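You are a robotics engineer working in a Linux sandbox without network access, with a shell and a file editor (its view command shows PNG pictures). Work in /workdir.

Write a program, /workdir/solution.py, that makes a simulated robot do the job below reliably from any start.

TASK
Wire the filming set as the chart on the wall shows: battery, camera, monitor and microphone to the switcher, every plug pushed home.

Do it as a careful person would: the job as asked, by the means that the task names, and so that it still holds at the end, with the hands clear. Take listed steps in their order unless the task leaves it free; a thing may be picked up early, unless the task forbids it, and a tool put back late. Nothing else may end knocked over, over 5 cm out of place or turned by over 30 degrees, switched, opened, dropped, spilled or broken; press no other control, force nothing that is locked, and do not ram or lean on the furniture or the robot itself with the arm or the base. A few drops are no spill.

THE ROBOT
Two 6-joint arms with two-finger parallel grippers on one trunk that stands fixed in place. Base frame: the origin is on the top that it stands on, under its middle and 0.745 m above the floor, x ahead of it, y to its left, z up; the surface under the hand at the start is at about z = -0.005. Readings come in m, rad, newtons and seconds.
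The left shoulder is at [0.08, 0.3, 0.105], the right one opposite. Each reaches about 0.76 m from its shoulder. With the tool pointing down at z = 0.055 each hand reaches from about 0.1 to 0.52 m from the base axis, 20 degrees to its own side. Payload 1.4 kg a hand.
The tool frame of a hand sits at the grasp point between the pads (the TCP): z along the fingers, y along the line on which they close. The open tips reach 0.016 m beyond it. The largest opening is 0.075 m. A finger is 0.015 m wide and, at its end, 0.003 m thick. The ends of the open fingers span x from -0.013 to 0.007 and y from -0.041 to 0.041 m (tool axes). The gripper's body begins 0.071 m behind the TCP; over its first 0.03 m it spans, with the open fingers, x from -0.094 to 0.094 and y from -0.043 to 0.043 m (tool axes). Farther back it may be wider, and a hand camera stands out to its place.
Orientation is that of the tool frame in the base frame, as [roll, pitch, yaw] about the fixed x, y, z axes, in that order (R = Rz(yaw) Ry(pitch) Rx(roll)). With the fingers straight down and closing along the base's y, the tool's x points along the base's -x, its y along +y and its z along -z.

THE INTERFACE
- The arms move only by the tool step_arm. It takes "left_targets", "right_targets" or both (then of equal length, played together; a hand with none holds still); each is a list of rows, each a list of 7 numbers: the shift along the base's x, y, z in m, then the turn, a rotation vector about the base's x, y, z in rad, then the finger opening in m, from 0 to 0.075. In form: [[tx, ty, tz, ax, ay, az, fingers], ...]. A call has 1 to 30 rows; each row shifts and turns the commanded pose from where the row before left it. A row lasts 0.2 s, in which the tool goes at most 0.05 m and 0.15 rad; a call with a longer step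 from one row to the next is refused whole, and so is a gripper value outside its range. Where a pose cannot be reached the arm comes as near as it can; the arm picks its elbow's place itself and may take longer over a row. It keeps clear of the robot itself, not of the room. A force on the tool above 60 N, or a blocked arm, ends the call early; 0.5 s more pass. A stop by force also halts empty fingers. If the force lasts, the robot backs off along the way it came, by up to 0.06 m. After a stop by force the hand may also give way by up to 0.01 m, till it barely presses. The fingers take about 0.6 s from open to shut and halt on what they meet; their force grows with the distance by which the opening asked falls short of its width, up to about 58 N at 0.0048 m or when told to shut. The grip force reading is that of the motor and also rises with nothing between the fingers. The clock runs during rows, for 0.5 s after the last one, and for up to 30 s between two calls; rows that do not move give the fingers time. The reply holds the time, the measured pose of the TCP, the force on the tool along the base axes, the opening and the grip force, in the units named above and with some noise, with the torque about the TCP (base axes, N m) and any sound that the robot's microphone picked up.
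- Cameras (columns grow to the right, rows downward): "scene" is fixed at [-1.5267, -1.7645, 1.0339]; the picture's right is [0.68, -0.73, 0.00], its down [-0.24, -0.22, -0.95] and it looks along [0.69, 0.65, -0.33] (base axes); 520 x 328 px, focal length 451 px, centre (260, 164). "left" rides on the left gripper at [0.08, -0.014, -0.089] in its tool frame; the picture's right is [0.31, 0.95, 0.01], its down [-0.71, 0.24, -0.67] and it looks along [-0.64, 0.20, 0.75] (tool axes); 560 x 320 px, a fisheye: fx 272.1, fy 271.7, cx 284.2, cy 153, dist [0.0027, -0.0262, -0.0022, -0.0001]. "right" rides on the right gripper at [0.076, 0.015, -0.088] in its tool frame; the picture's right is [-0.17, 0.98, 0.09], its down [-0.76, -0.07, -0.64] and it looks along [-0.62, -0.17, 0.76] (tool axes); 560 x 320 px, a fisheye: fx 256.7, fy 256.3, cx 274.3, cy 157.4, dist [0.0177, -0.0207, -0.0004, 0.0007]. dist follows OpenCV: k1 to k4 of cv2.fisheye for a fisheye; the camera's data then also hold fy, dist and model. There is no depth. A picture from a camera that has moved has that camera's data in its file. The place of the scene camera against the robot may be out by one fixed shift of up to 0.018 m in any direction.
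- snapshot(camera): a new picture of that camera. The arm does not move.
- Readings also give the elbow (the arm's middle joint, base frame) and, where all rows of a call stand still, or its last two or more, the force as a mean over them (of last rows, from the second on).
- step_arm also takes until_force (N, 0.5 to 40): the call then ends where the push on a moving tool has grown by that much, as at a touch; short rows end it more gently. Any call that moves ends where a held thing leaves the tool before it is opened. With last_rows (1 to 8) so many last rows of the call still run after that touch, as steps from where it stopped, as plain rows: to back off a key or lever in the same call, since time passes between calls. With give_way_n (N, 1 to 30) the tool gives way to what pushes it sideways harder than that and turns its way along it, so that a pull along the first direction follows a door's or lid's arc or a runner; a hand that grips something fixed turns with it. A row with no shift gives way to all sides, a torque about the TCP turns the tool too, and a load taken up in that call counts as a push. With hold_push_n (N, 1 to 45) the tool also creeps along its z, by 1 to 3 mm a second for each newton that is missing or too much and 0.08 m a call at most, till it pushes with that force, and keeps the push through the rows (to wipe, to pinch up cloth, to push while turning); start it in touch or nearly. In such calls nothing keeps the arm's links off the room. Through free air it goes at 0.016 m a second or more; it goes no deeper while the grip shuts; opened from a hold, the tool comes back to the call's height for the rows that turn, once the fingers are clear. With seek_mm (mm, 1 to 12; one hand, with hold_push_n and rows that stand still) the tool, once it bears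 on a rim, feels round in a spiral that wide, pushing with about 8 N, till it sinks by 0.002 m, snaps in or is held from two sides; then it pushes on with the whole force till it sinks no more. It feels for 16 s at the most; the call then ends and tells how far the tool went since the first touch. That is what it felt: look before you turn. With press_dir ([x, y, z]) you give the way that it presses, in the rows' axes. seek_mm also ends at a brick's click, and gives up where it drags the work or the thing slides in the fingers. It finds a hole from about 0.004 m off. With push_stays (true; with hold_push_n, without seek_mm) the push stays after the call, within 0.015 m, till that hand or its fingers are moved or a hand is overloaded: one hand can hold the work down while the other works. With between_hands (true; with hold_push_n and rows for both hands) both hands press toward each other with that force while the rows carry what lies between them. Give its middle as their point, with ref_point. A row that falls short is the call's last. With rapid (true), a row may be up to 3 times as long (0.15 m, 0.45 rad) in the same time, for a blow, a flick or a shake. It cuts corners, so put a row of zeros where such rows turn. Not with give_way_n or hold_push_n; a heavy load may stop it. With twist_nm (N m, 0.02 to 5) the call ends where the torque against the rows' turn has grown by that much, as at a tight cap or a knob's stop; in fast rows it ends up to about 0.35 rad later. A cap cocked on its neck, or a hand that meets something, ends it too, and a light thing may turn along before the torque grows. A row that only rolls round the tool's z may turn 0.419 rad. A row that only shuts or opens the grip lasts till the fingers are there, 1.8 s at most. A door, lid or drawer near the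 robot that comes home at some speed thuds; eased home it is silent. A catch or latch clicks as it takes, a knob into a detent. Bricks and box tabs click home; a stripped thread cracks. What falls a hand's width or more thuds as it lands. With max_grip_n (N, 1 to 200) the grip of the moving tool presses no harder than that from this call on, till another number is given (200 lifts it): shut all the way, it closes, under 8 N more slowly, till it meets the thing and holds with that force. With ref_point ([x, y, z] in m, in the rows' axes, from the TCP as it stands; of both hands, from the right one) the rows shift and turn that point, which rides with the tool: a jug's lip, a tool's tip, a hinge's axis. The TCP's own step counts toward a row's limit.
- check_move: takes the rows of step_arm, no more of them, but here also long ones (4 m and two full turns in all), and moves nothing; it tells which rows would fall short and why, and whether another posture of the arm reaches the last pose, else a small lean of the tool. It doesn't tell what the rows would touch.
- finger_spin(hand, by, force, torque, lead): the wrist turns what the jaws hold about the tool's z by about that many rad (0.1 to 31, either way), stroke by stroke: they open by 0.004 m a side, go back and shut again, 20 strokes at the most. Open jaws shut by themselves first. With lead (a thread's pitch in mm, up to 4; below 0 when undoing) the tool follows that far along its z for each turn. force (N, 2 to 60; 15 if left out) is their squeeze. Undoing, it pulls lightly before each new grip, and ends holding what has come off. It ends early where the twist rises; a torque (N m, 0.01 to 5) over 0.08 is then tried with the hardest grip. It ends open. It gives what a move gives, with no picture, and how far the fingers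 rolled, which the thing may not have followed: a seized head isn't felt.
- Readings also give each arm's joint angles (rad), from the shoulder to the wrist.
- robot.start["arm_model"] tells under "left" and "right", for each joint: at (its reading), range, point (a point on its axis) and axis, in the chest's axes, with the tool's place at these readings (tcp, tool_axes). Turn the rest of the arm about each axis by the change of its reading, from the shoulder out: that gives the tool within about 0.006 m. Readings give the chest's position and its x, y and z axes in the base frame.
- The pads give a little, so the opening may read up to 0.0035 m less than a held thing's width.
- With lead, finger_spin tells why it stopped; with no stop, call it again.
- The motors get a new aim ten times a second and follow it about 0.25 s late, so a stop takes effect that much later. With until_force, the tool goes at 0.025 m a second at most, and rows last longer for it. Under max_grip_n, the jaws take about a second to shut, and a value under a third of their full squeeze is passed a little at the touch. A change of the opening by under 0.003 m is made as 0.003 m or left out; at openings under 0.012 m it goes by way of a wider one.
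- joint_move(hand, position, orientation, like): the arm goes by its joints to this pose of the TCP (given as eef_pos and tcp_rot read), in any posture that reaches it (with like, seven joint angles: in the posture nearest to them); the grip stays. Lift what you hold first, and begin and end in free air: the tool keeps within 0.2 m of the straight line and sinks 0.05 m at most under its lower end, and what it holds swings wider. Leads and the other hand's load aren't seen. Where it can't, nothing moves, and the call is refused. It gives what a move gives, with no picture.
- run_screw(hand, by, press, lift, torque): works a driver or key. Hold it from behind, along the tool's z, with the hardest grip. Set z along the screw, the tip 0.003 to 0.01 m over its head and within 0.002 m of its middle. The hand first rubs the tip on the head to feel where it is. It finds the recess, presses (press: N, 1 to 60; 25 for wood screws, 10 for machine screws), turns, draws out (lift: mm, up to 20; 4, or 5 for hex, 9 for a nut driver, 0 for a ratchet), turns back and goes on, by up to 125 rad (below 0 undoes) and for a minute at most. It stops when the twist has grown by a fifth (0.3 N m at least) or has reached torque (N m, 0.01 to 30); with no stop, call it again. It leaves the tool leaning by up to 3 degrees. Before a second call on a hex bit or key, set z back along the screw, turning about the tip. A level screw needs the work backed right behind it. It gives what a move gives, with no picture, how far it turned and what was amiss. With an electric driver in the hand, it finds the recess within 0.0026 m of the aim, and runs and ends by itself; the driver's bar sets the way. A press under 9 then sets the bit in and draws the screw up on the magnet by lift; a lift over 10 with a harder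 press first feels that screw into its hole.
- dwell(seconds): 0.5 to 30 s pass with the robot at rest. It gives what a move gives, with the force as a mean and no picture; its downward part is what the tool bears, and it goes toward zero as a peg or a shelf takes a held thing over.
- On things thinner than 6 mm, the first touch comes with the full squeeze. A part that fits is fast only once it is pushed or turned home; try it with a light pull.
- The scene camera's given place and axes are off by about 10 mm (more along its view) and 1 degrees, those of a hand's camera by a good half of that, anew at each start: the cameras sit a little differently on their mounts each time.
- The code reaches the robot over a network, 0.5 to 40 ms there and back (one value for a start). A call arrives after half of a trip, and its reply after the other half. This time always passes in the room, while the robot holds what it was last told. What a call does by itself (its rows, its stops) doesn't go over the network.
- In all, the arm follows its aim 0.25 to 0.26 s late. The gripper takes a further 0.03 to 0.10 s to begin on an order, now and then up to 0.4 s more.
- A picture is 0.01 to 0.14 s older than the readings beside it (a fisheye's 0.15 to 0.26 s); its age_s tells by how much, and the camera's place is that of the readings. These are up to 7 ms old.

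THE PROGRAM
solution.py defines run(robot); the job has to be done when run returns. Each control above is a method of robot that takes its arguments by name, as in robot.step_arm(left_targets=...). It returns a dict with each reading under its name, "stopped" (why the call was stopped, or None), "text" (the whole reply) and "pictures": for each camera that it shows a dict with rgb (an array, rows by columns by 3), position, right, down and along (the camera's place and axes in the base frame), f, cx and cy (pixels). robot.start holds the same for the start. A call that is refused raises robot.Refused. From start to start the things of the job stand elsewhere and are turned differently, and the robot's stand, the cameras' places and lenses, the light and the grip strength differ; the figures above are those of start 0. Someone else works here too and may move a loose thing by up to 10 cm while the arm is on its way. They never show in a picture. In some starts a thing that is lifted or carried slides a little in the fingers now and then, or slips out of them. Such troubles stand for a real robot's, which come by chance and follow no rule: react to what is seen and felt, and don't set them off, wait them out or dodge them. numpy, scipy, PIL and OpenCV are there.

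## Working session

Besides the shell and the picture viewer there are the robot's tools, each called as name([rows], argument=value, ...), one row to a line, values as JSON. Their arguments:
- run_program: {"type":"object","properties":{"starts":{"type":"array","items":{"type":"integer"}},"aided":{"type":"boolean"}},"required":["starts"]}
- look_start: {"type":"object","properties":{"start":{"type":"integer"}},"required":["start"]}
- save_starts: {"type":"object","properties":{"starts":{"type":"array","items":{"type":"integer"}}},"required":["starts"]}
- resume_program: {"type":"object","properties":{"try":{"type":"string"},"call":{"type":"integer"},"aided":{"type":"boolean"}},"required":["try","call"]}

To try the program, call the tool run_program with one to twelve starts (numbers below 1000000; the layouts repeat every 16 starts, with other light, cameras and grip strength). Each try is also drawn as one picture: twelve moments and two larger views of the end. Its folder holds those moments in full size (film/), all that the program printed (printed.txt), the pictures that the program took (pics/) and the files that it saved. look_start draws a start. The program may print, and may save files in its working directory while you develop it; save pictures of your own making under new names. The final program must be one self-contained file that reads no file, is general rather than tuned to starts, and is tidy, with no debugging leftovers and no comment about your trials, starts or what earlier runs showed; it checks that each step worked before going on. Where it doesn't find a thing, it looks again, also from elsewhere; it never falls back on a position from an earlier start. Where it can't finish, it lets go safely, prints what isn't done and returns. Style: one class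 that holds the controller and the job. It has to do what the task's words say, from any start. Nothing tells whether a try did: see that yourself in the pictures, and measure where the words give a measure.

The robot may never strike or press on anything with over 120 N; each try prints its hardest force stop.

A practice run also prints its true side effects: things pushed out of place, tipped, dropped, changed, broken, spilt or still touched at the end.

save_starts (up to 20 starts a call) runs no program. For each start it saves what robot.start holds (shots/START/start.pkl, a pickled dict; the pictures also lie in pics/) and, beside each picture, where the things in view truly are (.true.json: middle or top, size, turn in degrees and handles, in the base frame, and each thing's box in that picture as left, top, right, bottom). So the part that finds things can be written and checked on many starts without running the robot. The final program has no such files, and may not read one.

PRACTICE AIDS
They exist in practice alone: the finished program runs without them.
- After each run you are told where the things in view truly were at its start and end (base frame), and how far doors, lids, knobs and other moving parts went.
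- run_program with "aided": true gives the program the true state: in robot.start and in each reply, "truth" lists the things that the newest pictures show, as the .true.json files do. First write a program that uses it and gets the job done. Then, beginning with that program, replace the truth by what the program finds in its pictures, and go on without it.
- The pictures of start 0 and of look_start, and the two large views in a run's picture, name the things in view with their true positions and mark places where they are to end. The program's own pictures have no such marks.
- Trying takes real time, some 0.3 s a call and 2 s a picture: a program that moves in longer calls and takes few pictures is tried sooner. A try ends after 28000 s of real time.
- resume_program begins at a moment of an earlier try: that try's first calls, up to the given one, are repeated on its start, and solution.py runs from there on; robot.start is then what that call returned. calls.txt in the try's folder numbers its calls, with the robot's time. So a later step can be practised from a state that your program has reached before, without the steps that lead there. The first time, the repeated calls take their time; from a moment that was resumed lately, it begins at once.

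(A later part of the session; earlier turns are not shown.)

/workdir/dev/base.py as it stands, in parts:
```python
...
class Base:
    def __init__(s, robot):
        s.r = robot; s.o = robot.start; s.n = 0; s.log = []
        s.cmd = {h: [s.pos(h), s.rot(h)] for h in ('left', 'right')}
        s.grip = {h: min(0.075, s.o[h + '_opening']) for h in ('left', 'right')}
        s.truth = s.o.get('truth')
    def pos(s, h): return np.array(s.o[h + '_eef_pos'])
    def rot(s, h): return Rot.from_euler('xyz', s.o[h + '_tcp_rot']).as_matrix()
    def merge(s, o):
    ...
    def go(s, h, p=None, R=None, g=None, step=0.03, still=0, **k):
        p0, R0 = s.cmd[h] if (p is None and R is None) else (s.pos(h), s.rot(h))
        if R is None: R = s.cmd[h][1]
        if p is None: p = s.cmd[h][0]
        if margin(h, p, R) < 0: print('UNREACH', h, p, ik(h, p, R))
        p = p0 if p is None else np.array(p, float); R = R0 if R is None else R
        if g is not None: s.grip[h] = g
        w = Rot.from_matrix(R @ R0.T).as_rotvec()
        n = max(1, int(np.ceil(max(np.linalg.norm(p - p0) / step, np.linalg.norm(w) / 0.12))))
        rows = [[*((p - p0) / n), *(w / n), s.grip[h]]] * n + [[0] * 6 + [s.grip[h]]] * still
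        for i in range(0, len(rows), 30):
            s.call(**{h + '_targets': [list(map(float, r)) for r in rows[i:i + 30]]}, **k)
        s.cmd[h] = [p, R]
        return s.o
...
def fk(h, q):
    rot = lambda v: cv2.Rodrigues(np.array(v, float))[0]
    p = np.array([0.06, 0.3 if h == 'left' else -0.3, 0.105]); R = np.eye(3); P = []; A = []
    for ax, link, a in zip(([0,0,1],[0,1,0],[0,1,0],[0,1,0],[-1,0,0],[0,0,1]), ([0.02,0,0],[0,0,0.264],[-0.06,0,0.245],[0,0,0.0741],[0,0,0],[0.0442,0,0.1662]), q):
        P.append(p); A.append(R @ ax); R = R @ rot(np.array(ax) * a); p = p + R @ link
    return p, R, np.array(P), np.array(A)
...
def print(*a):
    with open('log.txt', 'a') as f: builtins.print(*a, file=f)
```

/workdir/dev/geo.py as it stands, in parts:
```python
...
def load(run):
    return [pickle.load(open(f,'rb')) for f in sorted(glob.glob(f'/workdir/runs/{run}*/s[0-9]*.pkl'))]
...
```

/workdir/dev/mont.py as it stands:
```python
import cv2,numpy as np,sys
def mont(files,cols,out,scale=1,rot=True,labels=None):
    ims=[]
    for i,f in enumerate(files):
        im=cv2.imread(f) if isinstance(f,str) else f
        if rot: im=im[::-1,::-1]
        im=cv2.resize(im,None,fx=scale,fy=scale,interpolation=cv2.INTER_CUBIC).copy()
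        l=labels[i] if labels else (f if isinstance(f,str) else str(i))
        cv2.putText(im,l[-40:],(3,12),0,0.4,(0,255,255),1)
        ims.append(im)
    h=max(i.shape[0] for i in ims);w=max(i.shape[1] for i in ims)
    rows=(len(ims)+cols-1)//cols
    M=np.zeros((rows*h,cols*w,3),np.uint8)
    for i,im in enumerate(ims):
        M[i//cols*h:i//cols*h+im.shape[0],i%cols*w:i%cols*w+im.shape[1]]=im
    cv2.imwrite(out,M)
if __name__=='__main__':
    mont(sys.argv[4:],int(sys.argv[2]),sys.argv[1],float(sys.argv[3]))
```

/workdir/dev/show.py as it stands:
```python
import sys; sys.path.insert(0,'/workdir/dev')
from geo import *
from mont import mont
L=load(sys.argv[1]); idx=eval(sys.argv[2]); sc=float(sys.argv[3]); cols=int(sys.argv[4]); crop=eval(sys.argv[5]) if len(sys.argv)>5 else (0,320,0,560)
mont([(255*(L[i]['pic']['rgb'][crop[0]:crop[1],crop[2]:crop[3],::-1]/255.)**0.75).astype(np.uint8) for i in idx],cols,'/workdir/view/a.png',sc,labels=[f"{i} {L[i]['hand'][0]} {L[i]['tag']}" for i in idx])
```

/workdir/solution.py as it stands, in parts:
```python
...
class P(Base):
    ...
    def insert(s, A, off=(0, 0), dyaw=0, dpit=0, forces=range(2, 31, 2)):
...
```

View /workdir/view/a.png

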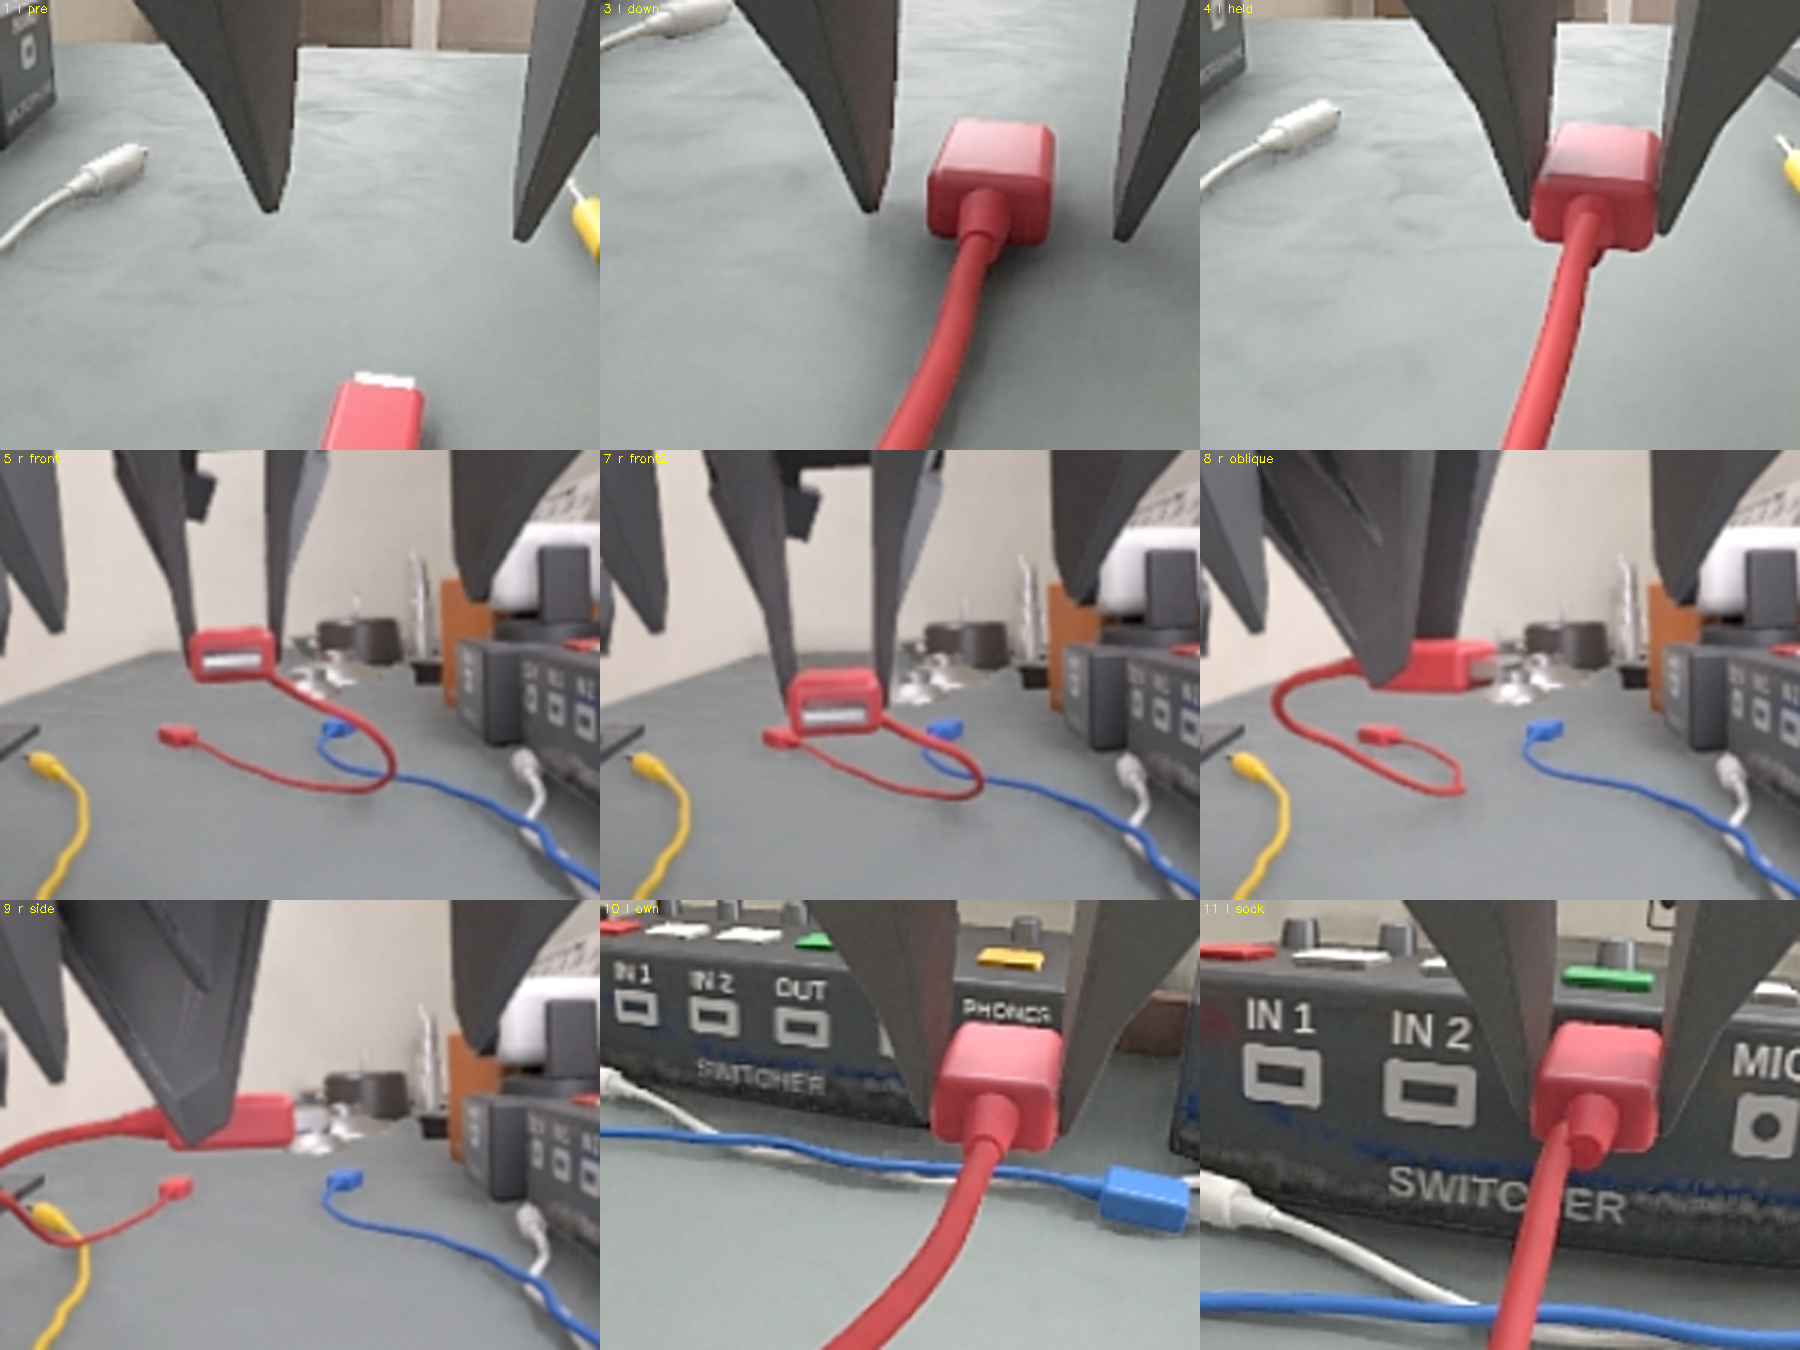

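```bash
mkdir -p /workdir/src && cd /workdir && cat > src/a_head.py <<'E'
"""Wire the filming set: battery, camera, monitor and microphone to the switcher."""
from types import SimpleNamespace as Record

import cv2
import numpy as np
from scipy.optimize import least_squares
from scipy.spatial.transform import Rotation

UP = np.array([0.0, 0.0, 1.0])
SIDE = {'left': 1, 'right': -1}
OTHER = {'left': 'right', 'right': 'left'}

# The arms. A hand's position is that of its toe: the rear corner of the fingertips.
AXES = np.array([[0, 0, 1], [0, 1, 0], [0, 1, 0], [0, 1, 0], [-1, 0, 0], [0, 0, 1]], float)
TOE = np.array([0.0075, 0.0, 0.016])
LINKS = np.array([[0.02, 0, 0], [0, 0, 0.264], [-0.06, 0, 0.245], [0, 0, 0.0741], [0, 0, 0],
                  TOE + [0.0442, 0, 0.1662]])
LOWEST = np.array([-2.583, -1.536, 0.035, -1.536, -1.536, -2.059])
HIGHEST = np.array([2.583, 2.059, 3.054, 1.536, 1.536, 2.059])
STIFFNESS = np.array([170.0, 260.0, 260.0, 14.0, 14.0, 6.0])
# Balls that cover a finger and the rest of the hand: x, y, z in the tool frame, radius (mm).
FINGER_BALLS = np.array([[5, 1.5, 13.5, 2.5], [-5, 1.5, 13.5, 2.5], [3, 3, -2, 4], [-17, 3, -2, 4],
                         [1, 6, -20, 6], [-29, 6, -20, 6], [-41, 8, -34, 8], [-4, 12, -50, 12],
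                         [-30, 12, -46, 12], [-53, 11, -48, 11], [-68, 11, -59, 11]]) / 1000
HAND_BALLS = np.array([[-5, 35, -76, 16], [-5, -35, -76, 16], [-66, 35, -76, 16], [-66, -35, -76, 16],
                       [-36, 35, -76, 16], [-36, -35, -76, 16], [-76, 0, -98, 20], [-44, 0, -110, 34],
                       [25, 0, -105, 16], [55, 0, -102, 16]]) / 1000

# The gear, in mm at nominal size. Blocks: from and to behind the face, half width, height.
SOCKET_HEIGHT = 0.041
GEAR = {
    'switcher': Record(width=254, name_size=11.8, blocks=[(0, 122, 127, 79)],
                       sockets=[(-105, 'power', '12 V', 12), (-63, 'video', 'IN 1', 12),
                                (-21, 'video', 'IN 2', 12), (21, 'video', 'OUT', 11.5),
                                (63, 'sound', 'MIC', 12), (105, 'sound', 'PHONES', 8.4)]),
    'battery': Record(width=80, name_size=12, blocks=[(0, 122, 40, 118), (20, 102, 8, 148)],
                      sockets=[(0, 'power', '12 V', 12)]),
    'camera': Record(width=94, name_size=11.6, blocks=[(0, 122, 47, 68), (0, 20, 20, 129), (20, 110, 42, 146)],
                     sockets=[(0, 'video', 'VIDEO', 11)]),
    'monitor': Record(width=100, name_size=11.6, blocks=[(0, 122, 50, 68), (35, 95, 78, 194)],
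                      sockets=[(0, 'video', 'VIDEO', 11)]),
    'microphone': Record(width=80, name_size=9.7, blocks=[(0, 122, 40, 68), (20, 110, 20, 210)],
                         sockets=[(0, 'sound', 'SOUND', 9.6)]),
}


def turn(vector):
    """The rotation matrices of rotation vectors."""
    return Rotation.from_rotvec(vector).as_matrix()


def turn_between(first, second):
    """The rotation vectors, in the base frame, that take one orientation to another."""
    return Rotation.from_matrix(second @ np.swapaxes(first, -1, -2)).as_rotvec()


def ahead(yaw):
    return np.array([np.cos(yaw), np.sin(yaw), 0.0])


def attitude(yaw, tilt, roll=0.0):
    """The orientation of a hand that heads along yaw with its fingers leaning forward by tilt."""
    return turn(UP * yaw) @ turn([roll, 0, 0]) @ turn([0, -tilt, 0]) @ np.diag([-1.0, 1.0, -1.0])


def length(vectors):
    return np.linalg.norm(vectors, axis=-1)


E
cat > src/b_motion.py <<'E'
class Wirer:
    """Finds the gear and the leads with the hand cameras and plugs the leads in, one end at a time."""

    def __init__(self, robot):
        self.robot = robot
        self.reading = robot.start
        self.sounds = []
        self.error = {hand: np.zeros(15) for hand in SIDE}
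        self.grip = {hand: min(0.075, robot.start[hand + '_opening']) for hand in SIDE}
        self.aim = {hand: self.motors(hand) for hand in SIDE}
        self.table, self.scale = -0.005, 1.0
        self.gear = {}
        self.seated = {}

    # ---------------------------------------------------------------- kinematics

    @staticmethod
    def chain(hand, joints):
        """Toe position, tool orientation, and the joints' points and axes, for one posture or many."""
        point = np.array([0.06, 0.3 * SIDE[hand], 0.105]) + np.zeros(joints.shape[:-1] + (1,))
        frame, points, axes = np.eye(3), [], []
        for i in range(6):
            frame = frame @ turn(joints[..., i, None] * AXES[i])
            points.append(point)
            axes.append(frame @ AXES[i])
            point = point + frame @ LINKS[i]
        return point, frame, np.stack(points, -2), np.stack(axes, -2)

    @staticmethod
    def posture(hand, toe, frame):
        """The joint angles for one pose or many; NaN where a pose is too far away."""
        wrist = toe - frame @ LINKS[5] - [0.06, 0.3 * SIDE[hand], 0.105]
        q1 = np.arctan2(wrist[..., 1], wrist[..., 0])
        local = turn(-q1[..., None] * UP) @ frame
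        pitch = np.arctan2(local[..., 0, 2], local[..., 2, 2]) % (2 * np.pi)
        out = length(wrist[..., :2]) - LINKS[0, 0] - LINKS[3, 2] * np.sin(pitch)
        high = wrist[..., 2] - LINKS[3, 2] * np.cos(pitch)
        upper, fore = length(LINKS[1]), length(LINKS[2])
        cosine = (out ** 2 + high ** 2 - upper ** 2 - fore ** 2) / (2 * upper * fore)
        bend = np.arccos(np.where(np.abs(cosine) <= 1, cosine, np.nan))
        q2 = np.arctan2(out, high) - np.arctan2(fore * np.sin(bend), upper + fore * np.cos(bend))
        q3 = bend - np.arctan2(LINKS[2, 0], LINKS[2, 2])
        return np.stack([q1, q2, q3, pitch - q2 - q3, np.arcsin(np.clip(local[..., 1, 2], -1, 1)),
                         np.arctan2(local[..., 1, 0], local[..., 1, 1])], -1)

    def offsets(self, hand, joints, error=None):
        """By how much the joints truly differ from the motors' readings: zero errors and sag."""
        error = self.error[hand] if error is None else error
        _, frame, points, axes = self.chain(hand, joints)
        weight = points[..., 5:, :] + 0.05 * frame[..., None, :, 2]
        lever = np.sum(np.cross(weight - points, -UP) * axes, -1)
        return error[:6] + lever * np.r_[0, error[12], error[12], error[13], error[14], 0]

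    def motors(self, hand):
        frame = Rotation.from_euler('xyz', self.reading[hand + '_tcp_rot']).as_matrix()
        return self.posture(hand, self.reading[hand + '_eef_pos'] + frame @ TOE, frame)

    def joints(self, hand):
        motors = self.motors(hand)
        return motors + self.offsets(hand, motors)

    def pose(self, hand):
        return self.chain(hand, self.joints(hand))[:2]

    def leeway(self, hand, joints):
        """How far (rad) postures stay from the joints' ends and from a stretched elbow."""
        motors = joints - self.error[hand][:6]
        room = np.minimum(np.minimum(motors - LOWEST, HIGHEST - motors).min(-1), motors[..., 2] - 0.45)
        return np.nan_to_num(room, nan=-1.0)

    # ---------------------------------------------------------------- keeping clear

    def balls(self, hand, joints, opening):
        """Centres and radii of balls that cover the hand and the forearm."""
        toe, frame, points, axes = self.chain(hand, joints)
        finger = FINGER_BALLS + [0, opening / 2, 0, 0]
        own = np.vstack([finger, finger * [1, -1, 1, 1], HAND_BALLS, [0.088, -0.017 * SIDE[hand], -0.099, 0.016]])
        elbow, wrist, knuckle = points[..., 2, :], points[..., 3, :], points[..., 4, :]
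        arm = [knuckle, knuckle + 0.05 * axes[..., 4, :]] + [wrist + t * (elbow - wrist) for t in np.linspace(0, 1, 5)]
        centres = toe[..., None, :] + (own[:, :3] - TOE) @ np.swapaxes(frame, -1, -2)
        return np.concatenate([centres, np.stack(arm, -2)], -2), np.r_[own[:, 3], [0.04] * 2, [0.05] * 5]

    def blocks(self, names):
        """Upright boxes round pieces of gear: middle, half sizes and yaw."""
        boxes = []
        for name in names:
            place = self.gear[name]
            for front, back, half, top in np.array(GEAR[name].blocks) * self.scale / 1000:
                middle = np.r_[place[:2], self.table + top / 2] + ahead(place[3]) * (front + back) / 2
                boxes.append([*middle, (back - front) / 2, half, top / 2, place[3]])
        return boxes

    def obstacles(self, but=None):
        boxes = [[0, 0, 0.04, 0.045, 0.045, 0.06, 0], [-0.01, 0, 0.3, 0.025, 0.025, 0.3, 0]]
        for side in SIDE.values():
            boxes += [[0.06, 0.3 * side, 0, 0.038, 0.1, 0.02, 0], [0.068, 0.3 * side, 0.07, 0.044, 0.042, 0.08, 0]]
        for name, label in self.seated:
            yaw = self.gear[name][3]
            boxes.append([*(self.socket(name, label) - 0.02 * ahead(yaw)), 0.02, 0.01, 0.007, yaw])
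        return np.array(boxes + self.blocks(name for name in self.gear if name != but))

    @staticmethod
    def distances(points, boxes):
        """The distances from points to boxes; the last axis runs over the boxes."""
        d = points[..., None, :] - boxes[:, :3]
        cos, sin = np.cos(boxes[:, 6]), np.sin(boxes[:, 6])
        out = np.abs(np.stack([d[..., 0] * cos + d[..., 1] * sin, d[..., 1] * cos - d[..., 0] * sin, d[..., 2]], -1))
        out -= boxes[:, 3:6]
        return length(np.maximum(out, 0)) + np.minimum(out.max(-1), 0)

    def clearance(self, hand, joints, opening, but=None, other_arm=True):
        """The gap between the arm in these postures and the gear, the seated plugs and the robot."""
        centres, radii = self.balls(hand, joints, opening)
        gap = (self.distances(centres, self.obstacles(but)).min(-1) - radii).min(-1)
        if other_arm:
            others, sizes = self.balls(OTHER[hand], self.joints(OTHER[hand]), self.grip[OTHER[hand]])
            gap = np.minimum(gap, (length(centres[..., None, :] - others) - sizes - radii[:, None]).min((-1, -2)) - 0.02)
        return gap

    # ---------------------------------------------------------------- moving

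    def drive(self, hand, path, still=0, **options):
        """Send the motors through these angles, from where they were last told to be."""
        toes, frames, _, _ = self.chain(hand, np.vstack([self.aim[hand], *path]))
        tcps = toes - frames @ TOE
        steps = [[*(tcps[i + 1] - tcps[i]), *turn_between(frames[i], frames[i + 1])] for i in range(len(path))]
        rows = [[*map(float, step), float(self.grip[hand])] for step in steps + [[0] * 6] * still]
        for first in range(0, len(rows), 30):
            self.reading = self.robot.step_arm(**{hand + '_targets': rows[first:first + 30]}, **options)
            self.sounds.append(str(self.reading.get('heard', '')))
            if self.reading['stopped']:
                self.aim[hand] = self.motors(hand)
                return False
        if len(path):
            self.aim[hand] = path[-1]
        return True

    def follow(self, hand, path, still=0, **options):
        """Move through free air along true joint angles."""
        self.aim[hand] = self.motors(hand)
        motors = path - self.offsets(hand, path - self.error[hand][:6])
        return self.drive(hand, np.clip(motors, LOWEST + 0.01, HIGHEST - 0.01), still, **options)

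    def straight(self, hand, start, goal, step):
        """The postures on the toe's straight line between two postures, without the first."""
        (toe, end), (frame, last), _, _ = self.chain(hand, np.array([start, goal]))
        spin = turn_between(frame, last)
        count = int(max(length(end - toe) / step, length(spin) / 0.12)) + 1
        share = np.arange(1, count + 1)[:, None] / count
        return self.posture(hand, toe + share * (end - toe), turn(share * spin) @ frame)

    def swing(self, hand, start, goal, step):
        """The postures between two postures as the joints turn evenly, without the first."""
        toes, frames, _, _ = self.chain(hand, np.linspace(start, goal, 11))
        count = int(10 * max(length(np.diff(toes, axis=0)).max() / step,
                             length(turn_between(frames[:-1], frames[1:])).max() / 0.12)) + 1
        return np.linspace(start, goal, count + 1)[1:]

    def route(self, hand, goal, step, tether=None):
        """A clear path to a posture. A tether (point, radius) keeps the toe within a cord's reach."""
        start, opening = self.joints(hand), max(self.grip[hand], self.reading[hand + '_opening'])
        ends = np.array([start, goal])
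        toes = self.chain(hand, ends)[0]
        end_gaps = self.clearance(hand, ends, opening)
        end_room = min(0.03, self.leeway(hand, ends).min() - 0.005)

        def clear(path):
            if self.leeway(hand, path).min() < end_room or np.abs(np.diff(path, axis=0)).max(initial=0) > 0.5:
                return False
            way = self.chain(hand, path)[0]
            spans = length(way[:, None] - toes)
            if tether and length(way - tether[0]).max() > max(tether[1], length(toes - tether[0]).max() + 0.005):
                return False
            centres, radii = self.balls(hand, path, opening)
            low = np.minimum(self.table + 0.05, toes[:, 2].min() - 0.01)
            wanted = np.minimum(0.02, (end_gaps - 0.003 + 0.1 * spans).min(1))
            return (centres[..., 2] - radii).min() > low and np.all(self.clearance(hand, path, opening) > wanted)

        for leg in (self.straight, self.swing):
            if clear(path := leg(hand, start, goal, step)):
                return path
        random = np.random.default_rng(0)
        for attempt in range(400):
            spread = 0.1 + attempt / 600
            stops = [start + (goal - start) * share + random.normal([0, -spread, 0, 0, 0, 0], spread)
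                     for share in ([0.5], [0.1, 0.9])[attempt % 2]]
            path = np.vstack([self.swing(hand, a, b, step) for a, b in zip([start] + stops, stops + [goal])])
            if clear(path):
                return path
        return None

    def travel(self, hand, toe, frame, step=0.04, tether=None, still=1):
        """Go to a pose round whatever is in the way. Tells whether the hand got there."""
        goal = self.posture(hand, np.asarray(toe, float), frame)
        path = self.route(hand, goal, step, tether) if self.leeway(hand, goal) > 0 else None
        return path is not None and self.follow(hand, path, still)

    def shift(self, hand, toe, frame, step=0.02, still=0, **options):
        """Go straight to a pose nearby, as far as the arm reaches. Tells whether the hand got there."""
        goal = self.posture(hand, np.asarray(toe, float), frame)
        if np.isnan(goal).any():
            return False
        path = self.straight(hand, self.joints(hand), goal, step)
        return not np.isnan(path).any() and self.follow(hand, path, still, **options)

    def fingers(self, hand, opening):
        self.grip[hand] = opening
        self.drive(hand, [], still=2)
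        return self.reading[hand + '_opening']

    def socket(self, name, label):
        place = self.gear[name]
        across = next(socket[0] for socket in GEAR[name].sockets if socket[2] == label)
        return place[:3] + ahead(place[3] - np.pi / 2) * across * self.scale / 1000

E
cat > dev/wrap0.py <<'E'

import pickle, builtins, time
np.set_printoptions(precision=2, suppress=True, linewidth=220)
def log(*a):
    with open('log.txt', 'a') as f: builtins.print(*a, file=f)
d = np.radians
class Dev(Wirer):
    n = 0; T = {}
    def snap(self, h, tag=''):
        o = self.robot.snapshot(camera=h); pic = dict(o['pictures'][h]); pic['rgb'] = np.array(pic['rgb'])
        for t in o.get('truth') or []:
            if t['name'] in GEAR:
                a = d(t['yaw'] + 90); self.scale = t['size'][1] / 0.122; self.table = t['foot_top_z'][0]
                c = np.array(t['centre']) - ahead(a) * t['size'][1] / 2
                self.gear[t['name']] = np.r_[c[:2], self.table + 0.041 * self.scale, a]
        pickle.dump(dict(tag=tag, hand=h, pic=pic, truth=o.get('truth'), o={k: v for k, v in self.reading.items() if k not in ('pictures', 'truth')}), open(f's{self.n:03d}.pkl', 'wb')); self.n += 1
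def run(robot):
    w = Dev(robot)
    for h, s in SIDE.items():
        p, R = w.pose(h)
        w.shift(h, p + [-0.01, 0, 0.06], attitude(0, d(14)))
        w.shift(h, [0.2, 0.28 * s, 0.2], attitude(0, d(25)), step=0.04)
        w.fingers(h, 0.075)
    for h, s in SIDE.items():
        for x, y, z, yaw, tilt, roll in ((0.2, 0.3, 0.17, 5, 38, 0), (0.19, 0.26, 0.16, -15, 8, 0), (0.2, 0.1, 0.17, -35, 12, 0), (0.22, 0.12, 0.13, 15, 38, 0), (0.23, 0.03, 0.13, -30, 40, 0)):
            ok = w.travel(h, [x, y * s, z], attitude(d(yaw * s), d(tilt), d(roll * s)), still=2); log(h, x, y, ok); w.snap(h, 'survey')
        near = ['switcher', 'switcher', 'switcher'] + (['camera', 'camera', 'battery', 'battery'] if s > 0 else ['monitor', 'monitor', 'microphone', 'microphone'])
        for n, (yaw, tilt, roll, up) in zip(near, ((0, 35, 25, 0.05), (40, 25, -10, 0.06), (-50, 45, -20, 0.03), (0, 30, -25, 0.05), (30, 45, 10, 0.04), (0, 35, 0, 0.05), (-30, 25, 20, 0.05))):
            g = w.gear.get(n)
            if g is None: log('no', n); continue
            a = g[3] + d(yaw * s); R = attitude(a, d(tilt), d(roll * s))
            for back in (0.07, 0.1, 0.13):
                p = g[:3] - ahead(a) * back + UP * up; q = w.posture(h, p, R)
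                if w.leeway(h, q) > 0.03 and w.clearance(h, q, 0.075) > 0.025:
                    ok = w.travel(h, p, R, still=2); log(h, n, back, ok, w.reading['stopped'])
                    if ok: w.snap(h, n)
                    break
            else: log(h, n, 'no view', w.leeway(h, q))
        log(w.travel(h, [0.18, 0.34 * s, 0.2], attitude(0, d(25))))
E
cat src/a_head.py src/b_motion.py dev/wrap0.py > solution.py; python3 - <<'E'
import sys; sys.path.insert(0,'/workdir'); sys.path.insert(0,'/workdir/dev')
from solution import *
import base
q=np.array([[0.3,0.5,1.4,0.9,-0.4,1.2],[-0.8,0.1,1.0,0.5,0.6,-1.9]])
t,R,_,_=Wirer.chain('left',q); print(Wirer.posture('left',t,R), base.fk('left',q[0])[0]-(t[0]-R[0]@TOE))
class Rb:
    start=pickle.load(open('/workdir/shots/0/start.pkl','rb'))
w=Wirer(Rb); print(w.motors('left'),w.pose('right'))
for x, y, z, yaw, tilt, roll in ((0.38,0.3,0.18,0,14,0),(0.2, 0.28, 0.2,0,25,0),(0.2, 0.3, 0.17, 5, 38, 0), (0.19, 0.26, 0.16, -15, 8, 0), (0.2, 0.1, 0.17, -35, 12, 0), (0.22, 0.12, 0.13, 15, 38, 0), (0.23, 0.03, 0.13, -30, 40, 0)):
    q=w.posture('left',np.array([x,y,z]),attitude(d(yaw),d(tilt),d(roll))); t=time.time(); r=w.route('left',q,0.04); print(q,w.leeway('left',q),w.clearance('left',q,.075),r is not None and len(r),time.time()-t)
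E
```

```text
[[ 0.3  0.5  1.4  0.9 -0.4  1.2]
 [-0.8  0.1  1.   0.5  0.6 -1.9]] [ 0.  0. -0.]
[-0.    0.44  1.26  1.44 -0.   -0.01] (array([ 0.29, -0.24,  0.11]), array([[-1., -0.,  0.],
       [-0.,  1.,  0.],
       [-0.,  0., -1.]]))
[0.   0.18 1.32 1.39 0.   0.  ] 0.14133063425733905 0.16521519272727742 3 0.0036809444427490234
[-0.18 -0.62  1.87  1.46  0.08 -0.16] 0.07496893631417412 0.10143052921699448 6 0.003189563751220703
[-0.09 -0.91  2.15  1.25  0.11 -0.14] 0.28840681344321606 0.045060487901057655 6 0.0029091835021972656
[-0.29 -0.43  1.93  1.5   0.   -0.03] 0.04052316533335265 0.0773188365062634 6 0.0028717517852783203
[-0.94 -0.09  1.64  1.39  0.07 -0.33] 0.14883690885546508 0.13466260129716978 8 0.003134489059448242
[-1.14 -0.24  1.98  1.27  0.65 -1.36] 0.26598574571531874 0.07395351234484825 7 0.002872943878173828
[-1.15 -0.23  2.03  0.74  0.39 -0.51] 0.7929293934143149 0.08065427167794298 8 0.0029518604278564453
```

run_program(starts=[0,1,4,5,7,9,13,14,15], aided=true)

```text
start 0: the program ran to its end; ended at 57 s after 48 calls; force stops 0; side effects: none; picture: runs/016_start0/film.png
truly, at the start (base frame, m): yellow plug middle [0.241, 0.281, 0.002], turned -22.0 degrees; yellow plug middle [0.133, -0.167, 0.002], turned 174.0 degrees; red lead middle [0.306, 0.125, -0.002]; red plug middle [0.378, 0.334, 0.001], turned -31.0 degrees; red plug middle [0.228, -0.082, 0.001], turned 159.0 degrees; white lead middle [0.268, -0.071, -0.001]; white plug middle [0.306, 0.147, 0.002], turned -11.0 degrees; white plug middle [0.211, -0.285, 0.002], turned 160.0 degrees; blue lead middle [0.356, 0.002, -0.002]; blue plug middle [0.434, 0.207, 0.001], turned -16.0 degrees; blue plug middle [0.321, -0.215, 0.001], turned 179.0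 degrees; battery middle [0.521, 0.34, 0.072], turned -63.0 degrees; monitor middle [0.437, -0.236, 0.095], turned -101.0 degrees; microphone middle [0.372, -0.368, 0.104], turned -115.0 degrees; camera middle [0.519, 0.186, 0.071], turned -96.0 degrees; small fountain tier middle [0.453, 0.43, 0.01], turned -101.0 degrees
truly, at the end (base frame, m): yellow lead middle [0.171, 0.061, -0.002]; yellow plug middle [0.133, -0.167, 0.002], turned 174.0 degrees; red lead middle [0.306, 0.125, -0.002]; red plug middle [0.378, 0.334, 0.001], turned -31.0 degrees; red plug middle [0.228, -0.082, 0.001], turned 159.0 degrees; white lead middle [0.268, -0.071, -0.001]; white plug middle [0.306, 0.147, 0.002], turned -11.0 degrees; white plug middle [0.211, -0.285, 0.002], turned 160.0 degrees; blue lead middle [0.356, 0.002, -0.002]; blue plug middle [0.434, 0.207, 0.001], turned -16.0 degrees; blue plug middle [0.321, -0.215, 0.001], turned 179.0 degrees; microphone middle [0.372, -0.368, 0.104], turned -115.0 degrees; monitor middle [0.437, -0.236, 0.095], turned -101.0 degrees; small fountain tier middle [0.453, 0.43, 0.01], turned -101.0 degrees; battery middle [0.521, 0.34, 0.072], turned -63.0 degrees; large fountain tier middle [0.367, 0.617, 0.013], turned -118.0 degrees

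start 1: the program ran to its end; ended at 58 s after 50 calls; force stops 0; side effects: none; picture: runs/016_start1/film.png
truly, at the start (base frame, m): yellow lead middle [0.183, -0.128, 0.0]; yellow plug middle [0.158, 0.099, 0.003], turned 24.0 degrees; yellow plug middle [0.186, -0.36, 0.003], turned 175.0 degrees; red lead middle [0.308, -0.19, 0.002]; red plug middle [0.353, 0.006, 0.004], turned -40.0 degrees; red plug middle [0.295, -0.39, 0.003], turned 164.0 degrees; white lead middle [0.231, -0.223, 0.0]; white plug middle [0.232, -0.007, 0.003], turned -13.0 degrees; white plug middle [0.208, -0.437, 0.003], turned 157.0 degrees; blue lead middle [0.308, -0.051, 0.0]; blue plug middle [0.297, 0.169, 0.003], turned 9.0 degrees; blue plug middle [0.342, -0.267, 0.004], turned -160.0 degrees; battery middle [0.421, 0.296, 0.072], turned -85.0 degrees; fountain crown middle [0.385, 0.392, 0.011], turned -83.0 degrees; monitor middle [0.436, -0.314, 0.095], turned -93.0 degrees; camera middle [0.45, 0.133, 0.071], turned -69.0 degrees
truly, at the end (base frame, m): yellow lead middle [0.183, -0.128, 0.0]; yellow plug middle [0.158, 0.099, 0.003], turned 24.0 degrees; yellow plug middle [0.186, -0.36, 0.003], turned 175.0 degrees; red lead middle [0.308, -0.19, 0.002]; red plug middle [0.353, 0.006, 0.004], turned -40.0 degrees; red plug middle [0.295, -0.39, 0.003], turned 164.0 degrees; white lead middle [0.231, -0.223, 0.0]; white plug middle [0.232, -0.007, 0.003], turned -13.0 degrees; white plug middle [0.208, -0.437, 0.003], turned 157.0 degrees; blue lead middle [0.308, -0.051, 0.0]; blue plug middle [0.297, 0.169, 0.003], turned 9.0 degrees; blue plug middle [0.342, -0.267, 0.004], turned -160.0 degrees; small fountain tier middle [0.277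, 0.394, 0.012], turned -71.0 degrees; battery middle [0.421, 0.296, 0.072], turned -85.0 degrees; fountain crown middle [0.385, 0.392, 0.011], turned -83.0 degrees; large fountain tier middle [0.278, 0.526, 0.015], turned -87.0 degrees

start 4: the program ran to its end; ended at 68 s after 50 calls; force stops 0; side effects: none; picture: runs/016_start4/film.png
truly, at the start (base frame, m): yellow lead middle [0.137, 0.085, -0.002]; yellow plug middle [0.224, 0.289, 0.002], turned -22.0 degrees; yellow plug middle [0.158, -0.132, 0.002], turned -152.0 degrees; red lead middle [0.299, 0.082, -0.002]; red plug middle [0.345, 0.297, 0.001], turned -1.0 degrees; red plug middle [0.224, -0.125, 0.001], turned 152.0 degrees; white lead middle [0.249, -0.129, -0.001]; white plug middle [0.257, -0.349, 0.002], turned 177.0 degrees; blue lead middle [0.317, 0.0, -0.002]; blue plug middle [0.416, 0.181, 0.001], turned -49.0 degrees; blue plug middle [0.32, -0.213, 0.001], turned -168.0 degrees; battery middle [0.47, 0.348, 0.069], turned -147.0 degrees; microphone middle [0.375, -0.394, 0.099], turned -95.0 degrees; monitor middle [0.44, -0.258, 0.092], turned -100.0 degrees; camera middle [0.506, 0.182, 0.068], turned -90.0 degrees; small fountain tier middle [0.38, 0.447, 0.01], turned -59.0 degrees
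truly, at the end (base frame, m): yellow lead middle [0.137, 0.085, -0.002]; yellow plug middle [0.224, 0.289, 0.002], turned -22.0 degrees; yellow plug middle [0.158, -0.132, 0.002], turned -152.0 degrees; red lead middle [0.299, 0.082, -0.002]; red plug middle [0.345, 0.297, 0.001], turned -1.0 degrees; red plug middle [0.224, -0.125, 0.001], turned 152.0 degrees; white lead middle [0.249, -0.129, -0.001]; white plug middle [0.24, 0.088, 0.002], turned -19.0 degrees; white plug middle [0.257, -0.349, 0.002], turned 177.0 degrees; blue lead middle [0.317, 0.0, -0.002]; blue plug middle [0.416, 0.181, 0.001], turned -49.0 degrees; blue plug middle [0.32, -0.213, 0.001], turned -168.0 degrees; microphone middle [0.375, -0.394, 0.099], turned -95.0 degrees; small fountain tier middle [0.38, 0.447, 0.01], turned -59.0 degrees; monitor middle [0.44, -0.258, 0.092], turned -100.0 degrees; battery middle [0.47, 0.348, 0.069], turned -147.0 degrees

start 5: the program ran to its end; ended at 53 s after 46 calls; force stops 0; side effects: none; picture: runs/016_start5/film.png
truly, at the start (base frame, m): yellow lead middle [0.213, 0.098, -0.007]; yellow plug middle [0.2, 0.325, -0.003], turned -3.0 degrees; yellow plug middle [0.267, -0.126, -0.003], turned -166.0 degrees; red lead middle [0.271, 0.198, -0.007]; red plug middle [0.238, 0.409, -0.004], turned -19.0 degrees; red plug middle [0.28, -0.021, -0.004], turned -174.0 degrees; white lead middle [0.327, 0.05, -0.007]; white plug middle [0.306, 0.268, -0.003], turned 2.0 degrees; white plug middle [0.338, -0.169, -0.003], turned 177.0 degrees; blue lead middle [0.339, 0.13, -0.006]; blue plug middle [0.317, 0.337, -0.004], turned -25.0 degrees; blue plug middle [0.404, -0.081, -0.004], turned -172.0 degrees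; microphone middle [0.513, -0.226, 0.096], turned -111.0 degrees; switcher middle [0.497, 0.153, 0.03], turned -83.0 degrees; camera middle [0.449, 0.358, 0.064], turned -90.0 degrees; monitor middle [0.523, -0.07, 0.088], turned -83.0 degrees
truly, at the end (base frame, m): yellow lead middle [0.213, 0.098, -0.007]; yellow plug middle [0.2, 0.325, -0.003], turned -3.0 degrees; yellow plug middle [0.267, -0.126, -0.003], turned -166.0 degrees; red lead middle [0.271, 0.198, -0.007]; red plug middle [0.238, 0.409, -0.004], turned -19.0 degrees; red plug middle [0.28, -0.021, -0.004], turned -174.0 degrees; white lead middle [0.327, 0.05, -0.007]; white plug middle [0.306, 0.268, -0.003], turned 2.0 degrees; white plug middle [0.338, -0.169, -0.003], turned 177.0 degrees; blue lead middle [0.339, 0.13, -0.006]; blue plug middle [0.317, 0.337, -0.004], turned -25.0 degrees; blue plug middle [0.404, -0.081, -0.004], turned -172.0 degrees; camera middle [0.449, 0.358, 0.064], turned -90.0 degrees; battery middle [0.414, 0.509, 0.065], turned -2.0 degrees; small fountain tier middle [0.272, 0.585, 0.005], turned -128.0 degrees; microphone middle [0.513, -0.226, 0.096], turned -111.0 degrees

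start 7: the program ran to its end; ended at 59 s after 46 calls; force stops 0; side effects: none; picture: runs/016_start7/film.png
truly, at the start (base frame, m): yellow lead middle [0.196, -0.007, 0.0]; yellow plug middle [0.148, -0.226, 0.004], turned -179.0 degrees; red lead middle [0.346, -0.012, 0.001]; red plug middle [0.289, 0.153, 0.004], turned -15.0 degrees; red plug middle [0.408, -0.2, 0.004], turned 165.0 degrees; white lead middle [0.282, -0.136, 0.001]; white plug middle [0.308, 0.078, 0.005], turned -17.0 degrees; white plug middle [0.294, -0.356, 0.004], turned -178.0 degrees; blue lead middle [0.328, -0.023, 0.002]; blue plug middle [0.336, 0.179, 0.004], turned 21.0 degrees; blue plug middle [0.33, -0.239, 0.004], turned -170.0 degrees; battery middle [0.41, 0.288, 0.071], turned -85.0 degrees; monitor middle [0.507, -0.263, 0.094], turned -87.0 degrees; camera middle [0.471, 0.163, 0.07], turned -93.0 degrees; small fountain tier middle [0.345, 0.403, 0.013], turned -98.0 degrees; microphone middle [0.463, -0.446, 0.102], turned -44.0 degrees
truly, at the end (base frame, m): yellow lead middle [0.196, -0.007, 0.0]; yellow plug middle [0.181, 0.215, 0.004], turned 25.0 degrees; yellow plug middle [0.148, -0.226, 0.004], turned -179.0 degrees; red lead middle [0.346, -0.012, 0.001]; red plug middle [0.289, 0.153, 0.004], turned -15.0 degrees; red plug middle [0.408, -0.2, 0.004], turned 165.0 degrees; white lead middle [0.282, -0.136, 0.001]; white plug middle [0.308, 0.078, 0.005], turned -17.0 degrees; white plug middle [0.294, -0.356, 0.004], turned -178.0 degrees; blue lead middle [0.328, -0.023, 0.002]; blue plug middle [0.336, 0.179, 0.004], turned 21.0 degrees; blue plug middle [0.33, -0.239, 0.004], turned -170.0 degrees; small fountain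 tier middle [0.345, 0.403, 0.013], turned -98.0 degrees; battery middle [0.41, 0.288, 0.071], turned -85.0 degrees; large fountain tier middle [0.238, 0.599, 0.016], turned -34.0 degrees; microphone middle [0.463, -0.446, 0.102], turned -44.0 degrees

start 9: the program ran to its end; ended at 61 s after 50 calls; force stops 0; side effects: none; picture: runs/016_start9/film.png
truly, at the start (base frame, m): yellow lead middle [0.141, -0.155, -0.005]; yellow plug middle [0.157, 0.066, -0.001], turned -22.0 degrees; yellow plug middle [0.145, -0.381, -0.001], turned 168.0 degrees; red lead middle [0.227, 0.109, -0.005]; red plug middle [0.272, 0.302, -0.001], turned -32.0 degrees; red plug middle [0.187, -0.077, -0.001], turned 117.0 degrees; white lead middle [0.263, -0.009, -0.005]; white plug middle [0.301, 0.207, -0.001], turned -12.0 degrees; white plug middle [0.251, -0.231, -0.001], turned 179.0 degrees; blue lead middle [0.319, -0.016, -0.005]; blue plug middle [0.404, 0.188, -0.001], turned -28.0 degrees; blue plug middle [0.273, -0.233, -0.001], turned 172.0 degrees; battery middle [0.512, 0.287, 0.071], turned -65.0 degrees; monitor middle [0.392, -0.303, 0.095], turned -105.0 degrees; small fountain tier middle [0.448, 0.389, 0.008], turned -82.0 degrees; microphone middle [0.299, -0.421, 0.104], turned -157.0 degrees
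truly, at the end (base frame, m): yellow lead middle [0.141, -0.155, -0.005]; yellow plug middle [0.157, 0.066, -0.001], turned -22.0 degrees; yellow plug middle [0.145, -0.381, -0.001], turned 168.0 degrees; red lead middle [0.227, 0.109, -0.005]; red plug middle [0.272, 0.302, -0.001], turned -32.0 degrees; red plug middle [0.187, -0.077, -0.001], turned 117.0 degrees; white lead middle [0.263, -0.009, -0.005]; white plug middle [0.301, 0.207, -0.001], turned -12.0 degrees; white plug middle [0.251, -0.231, -0.001], turned 179.0 degrees; blue lead middle [0.319, -0.016, -0.005]; blue plug middle [0.404, 0.188, -0.001], turned -28.0 degrees; blue plug middle [0.273, -0.233, -0.001], turned 172.0 degrees; microphone middle [0.299, -0.421, 0.104], turned -157.0 degrees; monitor middle [0.392, -0.303, 0.095], turned -105.0 degrees; small fountain tier middle [0.448, 0.389, 0.008], turned -82.0 degrees; battery middle [0.512, 0.287, 0.071], turned -65.0 degrees

start 13: the program ran to its end; ended at 70 s after 56 calls; force stops 0; side effects: none; picture: runs/016_start13/film.png
truly, at the start (base frame, m): yellow lead middle [0.203, -0.178, -0.005]; yellow plug middle [0.136, 0.046, -0.001], turned 18.0 degrees; yellow plug middle [0.254, -0.404, -0.001], turned -165.0 degrees; red lead middle [0.217, -0.047, -0.004]; red plug middle [0.236, 0.174, -0.002], turned 2.0 degrees; red plug middle [0.181, -0.266, -0.002], turned 169.0 degrees; white lead middle [0.307, -0.021, -0.005]; white plug middle [0.33, 0.196, -0.001], turned 14.0 degrees; white plug middle [0.243, -0.232, -0.001], turned 166.0 degrees; blue lead middle [0.347, 0.059, -0.004]; blue plug middle [0.35, 0.263, -0.002], turned -47.0 degrees; blue plug middle [0.321, -0.147, -0.002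], turned 141.0 degrees; battery middle [0.522, 0.318, 0.07], turned -130.0 degrees; monitor middle [0.431, -0.277, 0.095], turned -97.0 degrees; camera middle [0.502, 0.159, 0.069], turned -99.0 degrees; microphone middle [0.377, -0.451, 0.103], turned -158.0 degrees
truly, at the end (base frame, m): yellow lead middle [0.203, -0.178, -0.005]; yellow plug middle [0.136, 0.046, -0.001], turned 18.0 degrees; yellow plug middle [0.254, -0.404, -0.001], turned -165.0 degrees; red lead middle [0.217, -0.047, -0.004]; red plug middle [0.236, 0.174, -0.002], turned 2.0 degrees; red plug middle [0.181, -0.266, -0.002], turned 169.0 degrees; white lead middle [0.307, -0.021, -0.005]; white plug middle [0.33, 0.196, -0.001], turned 14.0 degrees; white plug middle [0.243, -0.232, -0.001], turned 166.0 degrees; blue lead middle [0.347, 0.059, -0.004]; blue plug middle [0.35, 0.263, -0.002], turned -47.0 degrees; blue plug middle [0.321, -0.147, -0.002], turned 141.0 degrees; microphone middle [0.377, -0.451, 0.103], turned -158.0 degrees; small fountain tier middle [0.34, 0.455, 0.007], turned -157.0 degrees; monitor middle [0.431, -0.277, 0.095], turned -97.0 degrees; battery middle [0.522, 0.318, 0.07], turned -130.0 degrees

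start 14: the program ran to its end; ended at 68 s after 52 calls; force stops 0; side effects: none; picture: runs/016_start14/film.png
truly, at the start (base frame, m): yellow lead middle [0.18, -0.107, 0.0]; yellow plug middle [0.3, -0.302, 0.004], turned -159.0 degrees; red lead middle [0.242, 0.121, 0.0]; red plug middle [0.18, 0.332, 0.004], turned 17.0 degrees; red plug middle [0.325, -0.085, 0.004], turned -158.0 degrees; white lead middle [0.36, -0.057, 0.002]; white plug middle [0.276, 0.147, 0.004], turned 20.0 degrees; white plug middle [0.426, -0.267, 0.004], turned -165.0 degrees; blue lead middle [0.319, 0.105, 0.0]; blue plug middle [0.275, 0.322, 0.004], turned 11.0 degrees; blue plug middle [0.351, -0.114, 0.004], turned -175.0 degrees; camera middle [0.437, 0.281, 0.073], turned -75.0 degrees; battery middle [0.391, 0.4, 0.074], turned -79.0 degrees; monitor middle [0.522, -0.153, 0.097], turned -80.0 degrees; microphone middle [0.531, -0.324, 0.105], turned -48.0 degrees; small fountain tier middle [0.309, 0.525, 0.012], turned -42.0 degrees
truly, at the end (base frame, m): yellow lead middle [0.18, -0.107, 0.0]; yellow plug middle [0.3, -0.302, 0.004], turned -159.0 degrees; red lead middle [0.242, 0.121, 0.0]; red plug middle [0.18, 0.332, 0.004], turned 17.0 degrees; red plug middle [0.325, -0.085, 0.004], turned -158.0 degrees; white lead middle [0.36, -0.057, 0.002]; white plug middle [0.276, 0.147, 0.004], turned 20.0 degrees; white plug middle [0.426, -0.267, 0.004], turned -165.0 degrees; blue lead middle [0.319, 0.105, 0.0]; blue plug middle [0.275, 0.322, 0.004], turned 11.0 degrees; blue plug middle [0.351, -0.114, 0.004], turned -175.0 degrees; battery middle [0.391, 0.4, 0.074], turned -79.0 degrees; small fountain tier middle [0.309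, 0.525, 0.012], turned -42.0 degrees; camera middle [0.437, 0.281, 0.073], turned -75.0 degrees; large fountain tier middle [0.209, 0.625, 0.016], turned -99.0 degrees; fountain crown middle [0.417, 0.564, 0.011], turned -125.0 degrees

start 15: the program ran to its end; ended at 65 s after 52 calls; force stops 0; side effects: none; picture: runs/016_start15/film.png
truly, at the start (base frame, m): yellow lead middle [0.112, -0.038, -0.004]; yellow plug middle [0.229, -0.218, 0.0], turned -130.0 degrees; red lead middle [0.236, 0.125, -0.004]; red plug middle [0.219, 0.346, -0.001], turned 4.0 degrees; red plug middle [0.252, -0.096, -0.001], turned -176.0 degrees; white lead middle [0.245, 0.02, -0.002]; white plug middle [0.268, 0.228, 0.0], turned -24.0 degrees; white plug middle [0.313, -0.187, 0.0], turned -149.0 degrees; blue lead middle [0.361, -0.058, -0.004]; blue plug middle [0.379, 0.155, -0.001], turned -20.0 degrees; blue plug middle [0.402, -0.272, -0.001], turned -179.0 degrees; battery middle [0.373, 0.344, 0.069], turned -21.0 degrees; camera middle [0.49, 0.238, 0.068], turned -94.0 degrees; monitor middle [0.495, -0.197, 0.092], turned -91.0 degrees; microphone middle [0.484, -0.379, 0.1], turned -105.0 degrees; small fountain tier middle [0.288, 0.488, 0.008], turned -88.0 degrees
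truly, at the end (base frame, m): yellow lead middle [0.112, -0.038, -0.004]; yellow plug middle [0.229, -0.218, 0.0], turned -130.0 degrees; red lead middle [0.236, 0.125, -0.004]; red plug middle [0.219, 0.346, -0.001], turned 4.0 degrees; red plug middle [0.252, -0.096, -0.001], turned -176.0 degrees; white lead middle [0.245, 0.02, -0.002]; white plug middle [0.268, 0.228, 0.0], turned -24.0 degrees; white plug middle [0.313, -0.187, 0.0], turned -149.0 degrees; blue lead middle [0.361, -0.058, -0.004]; blue plug middle [0.379, 0.155, -0.001], turned -20.0 degrees; blue plug middle [0.402, -0.272, -0.001], turned -179.0 degrees; battery middle [0.373, 0.344, 0.069], turned -21.0 degrees; small fountain tier middle [0.288, 0.488, 0.008], turned -88.0 degrees; microphone middle [0.484, -0.379, 0.1], turned -105.0 degrees; camera middle [0.49, 0.238, 0.068], turned -94.0 degrees; monitor middle [0.495, -0.197, 0.092], turned -91.0 degrees
```

```bash
cd /workdir; for n in 0 1 4 5 7 9 13 14 15; do echo $n $(grep -v True runs/016_start$n/log.txt | tr '\n' ';'); done; python3 dev/show.py 016_start4 "list(range(0,20))" 0.8 4
```

```text
0 left switcher no view 0.7926019762173324;right switcher no view -0.2216661138366005;right microphone no view 0.37068965262847264;right microphone no view 0.4196644589147511;
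1 left switcher no view -0.23651337279035256;left switcher no view -1.0;left camera no view -0.4078642663954386;
4 left battery no view -0.23695926153902924;right switcher no view -0.05774624234699255;right microphone no view 0.4453078381269857;
5 left switcher no view 0.7539436365995592;left battery no view 0.22476029588681024;left battery no view 0.24126052587363067;right switcher no view -1.0;right switcher no view -1.0;
7 left switcher no view -0.26673010641989503;left switcher no view -1.0;left switcher no view 0.8619220834852972;left battery no view 0.5540409162949649;right microphone no view -0.25229320067844796;
9 left switcher no view 0.24466290825524362;left switcher no view 0.8644231790249881;right monitor no view 0.506243600843995;
13
14 left switcher no view -0.10260481133042498;left battery no view 0.5264549905207874;
15 left camera no view 0.7165116539834928;right switcher no view -0.005341770301395599;
```

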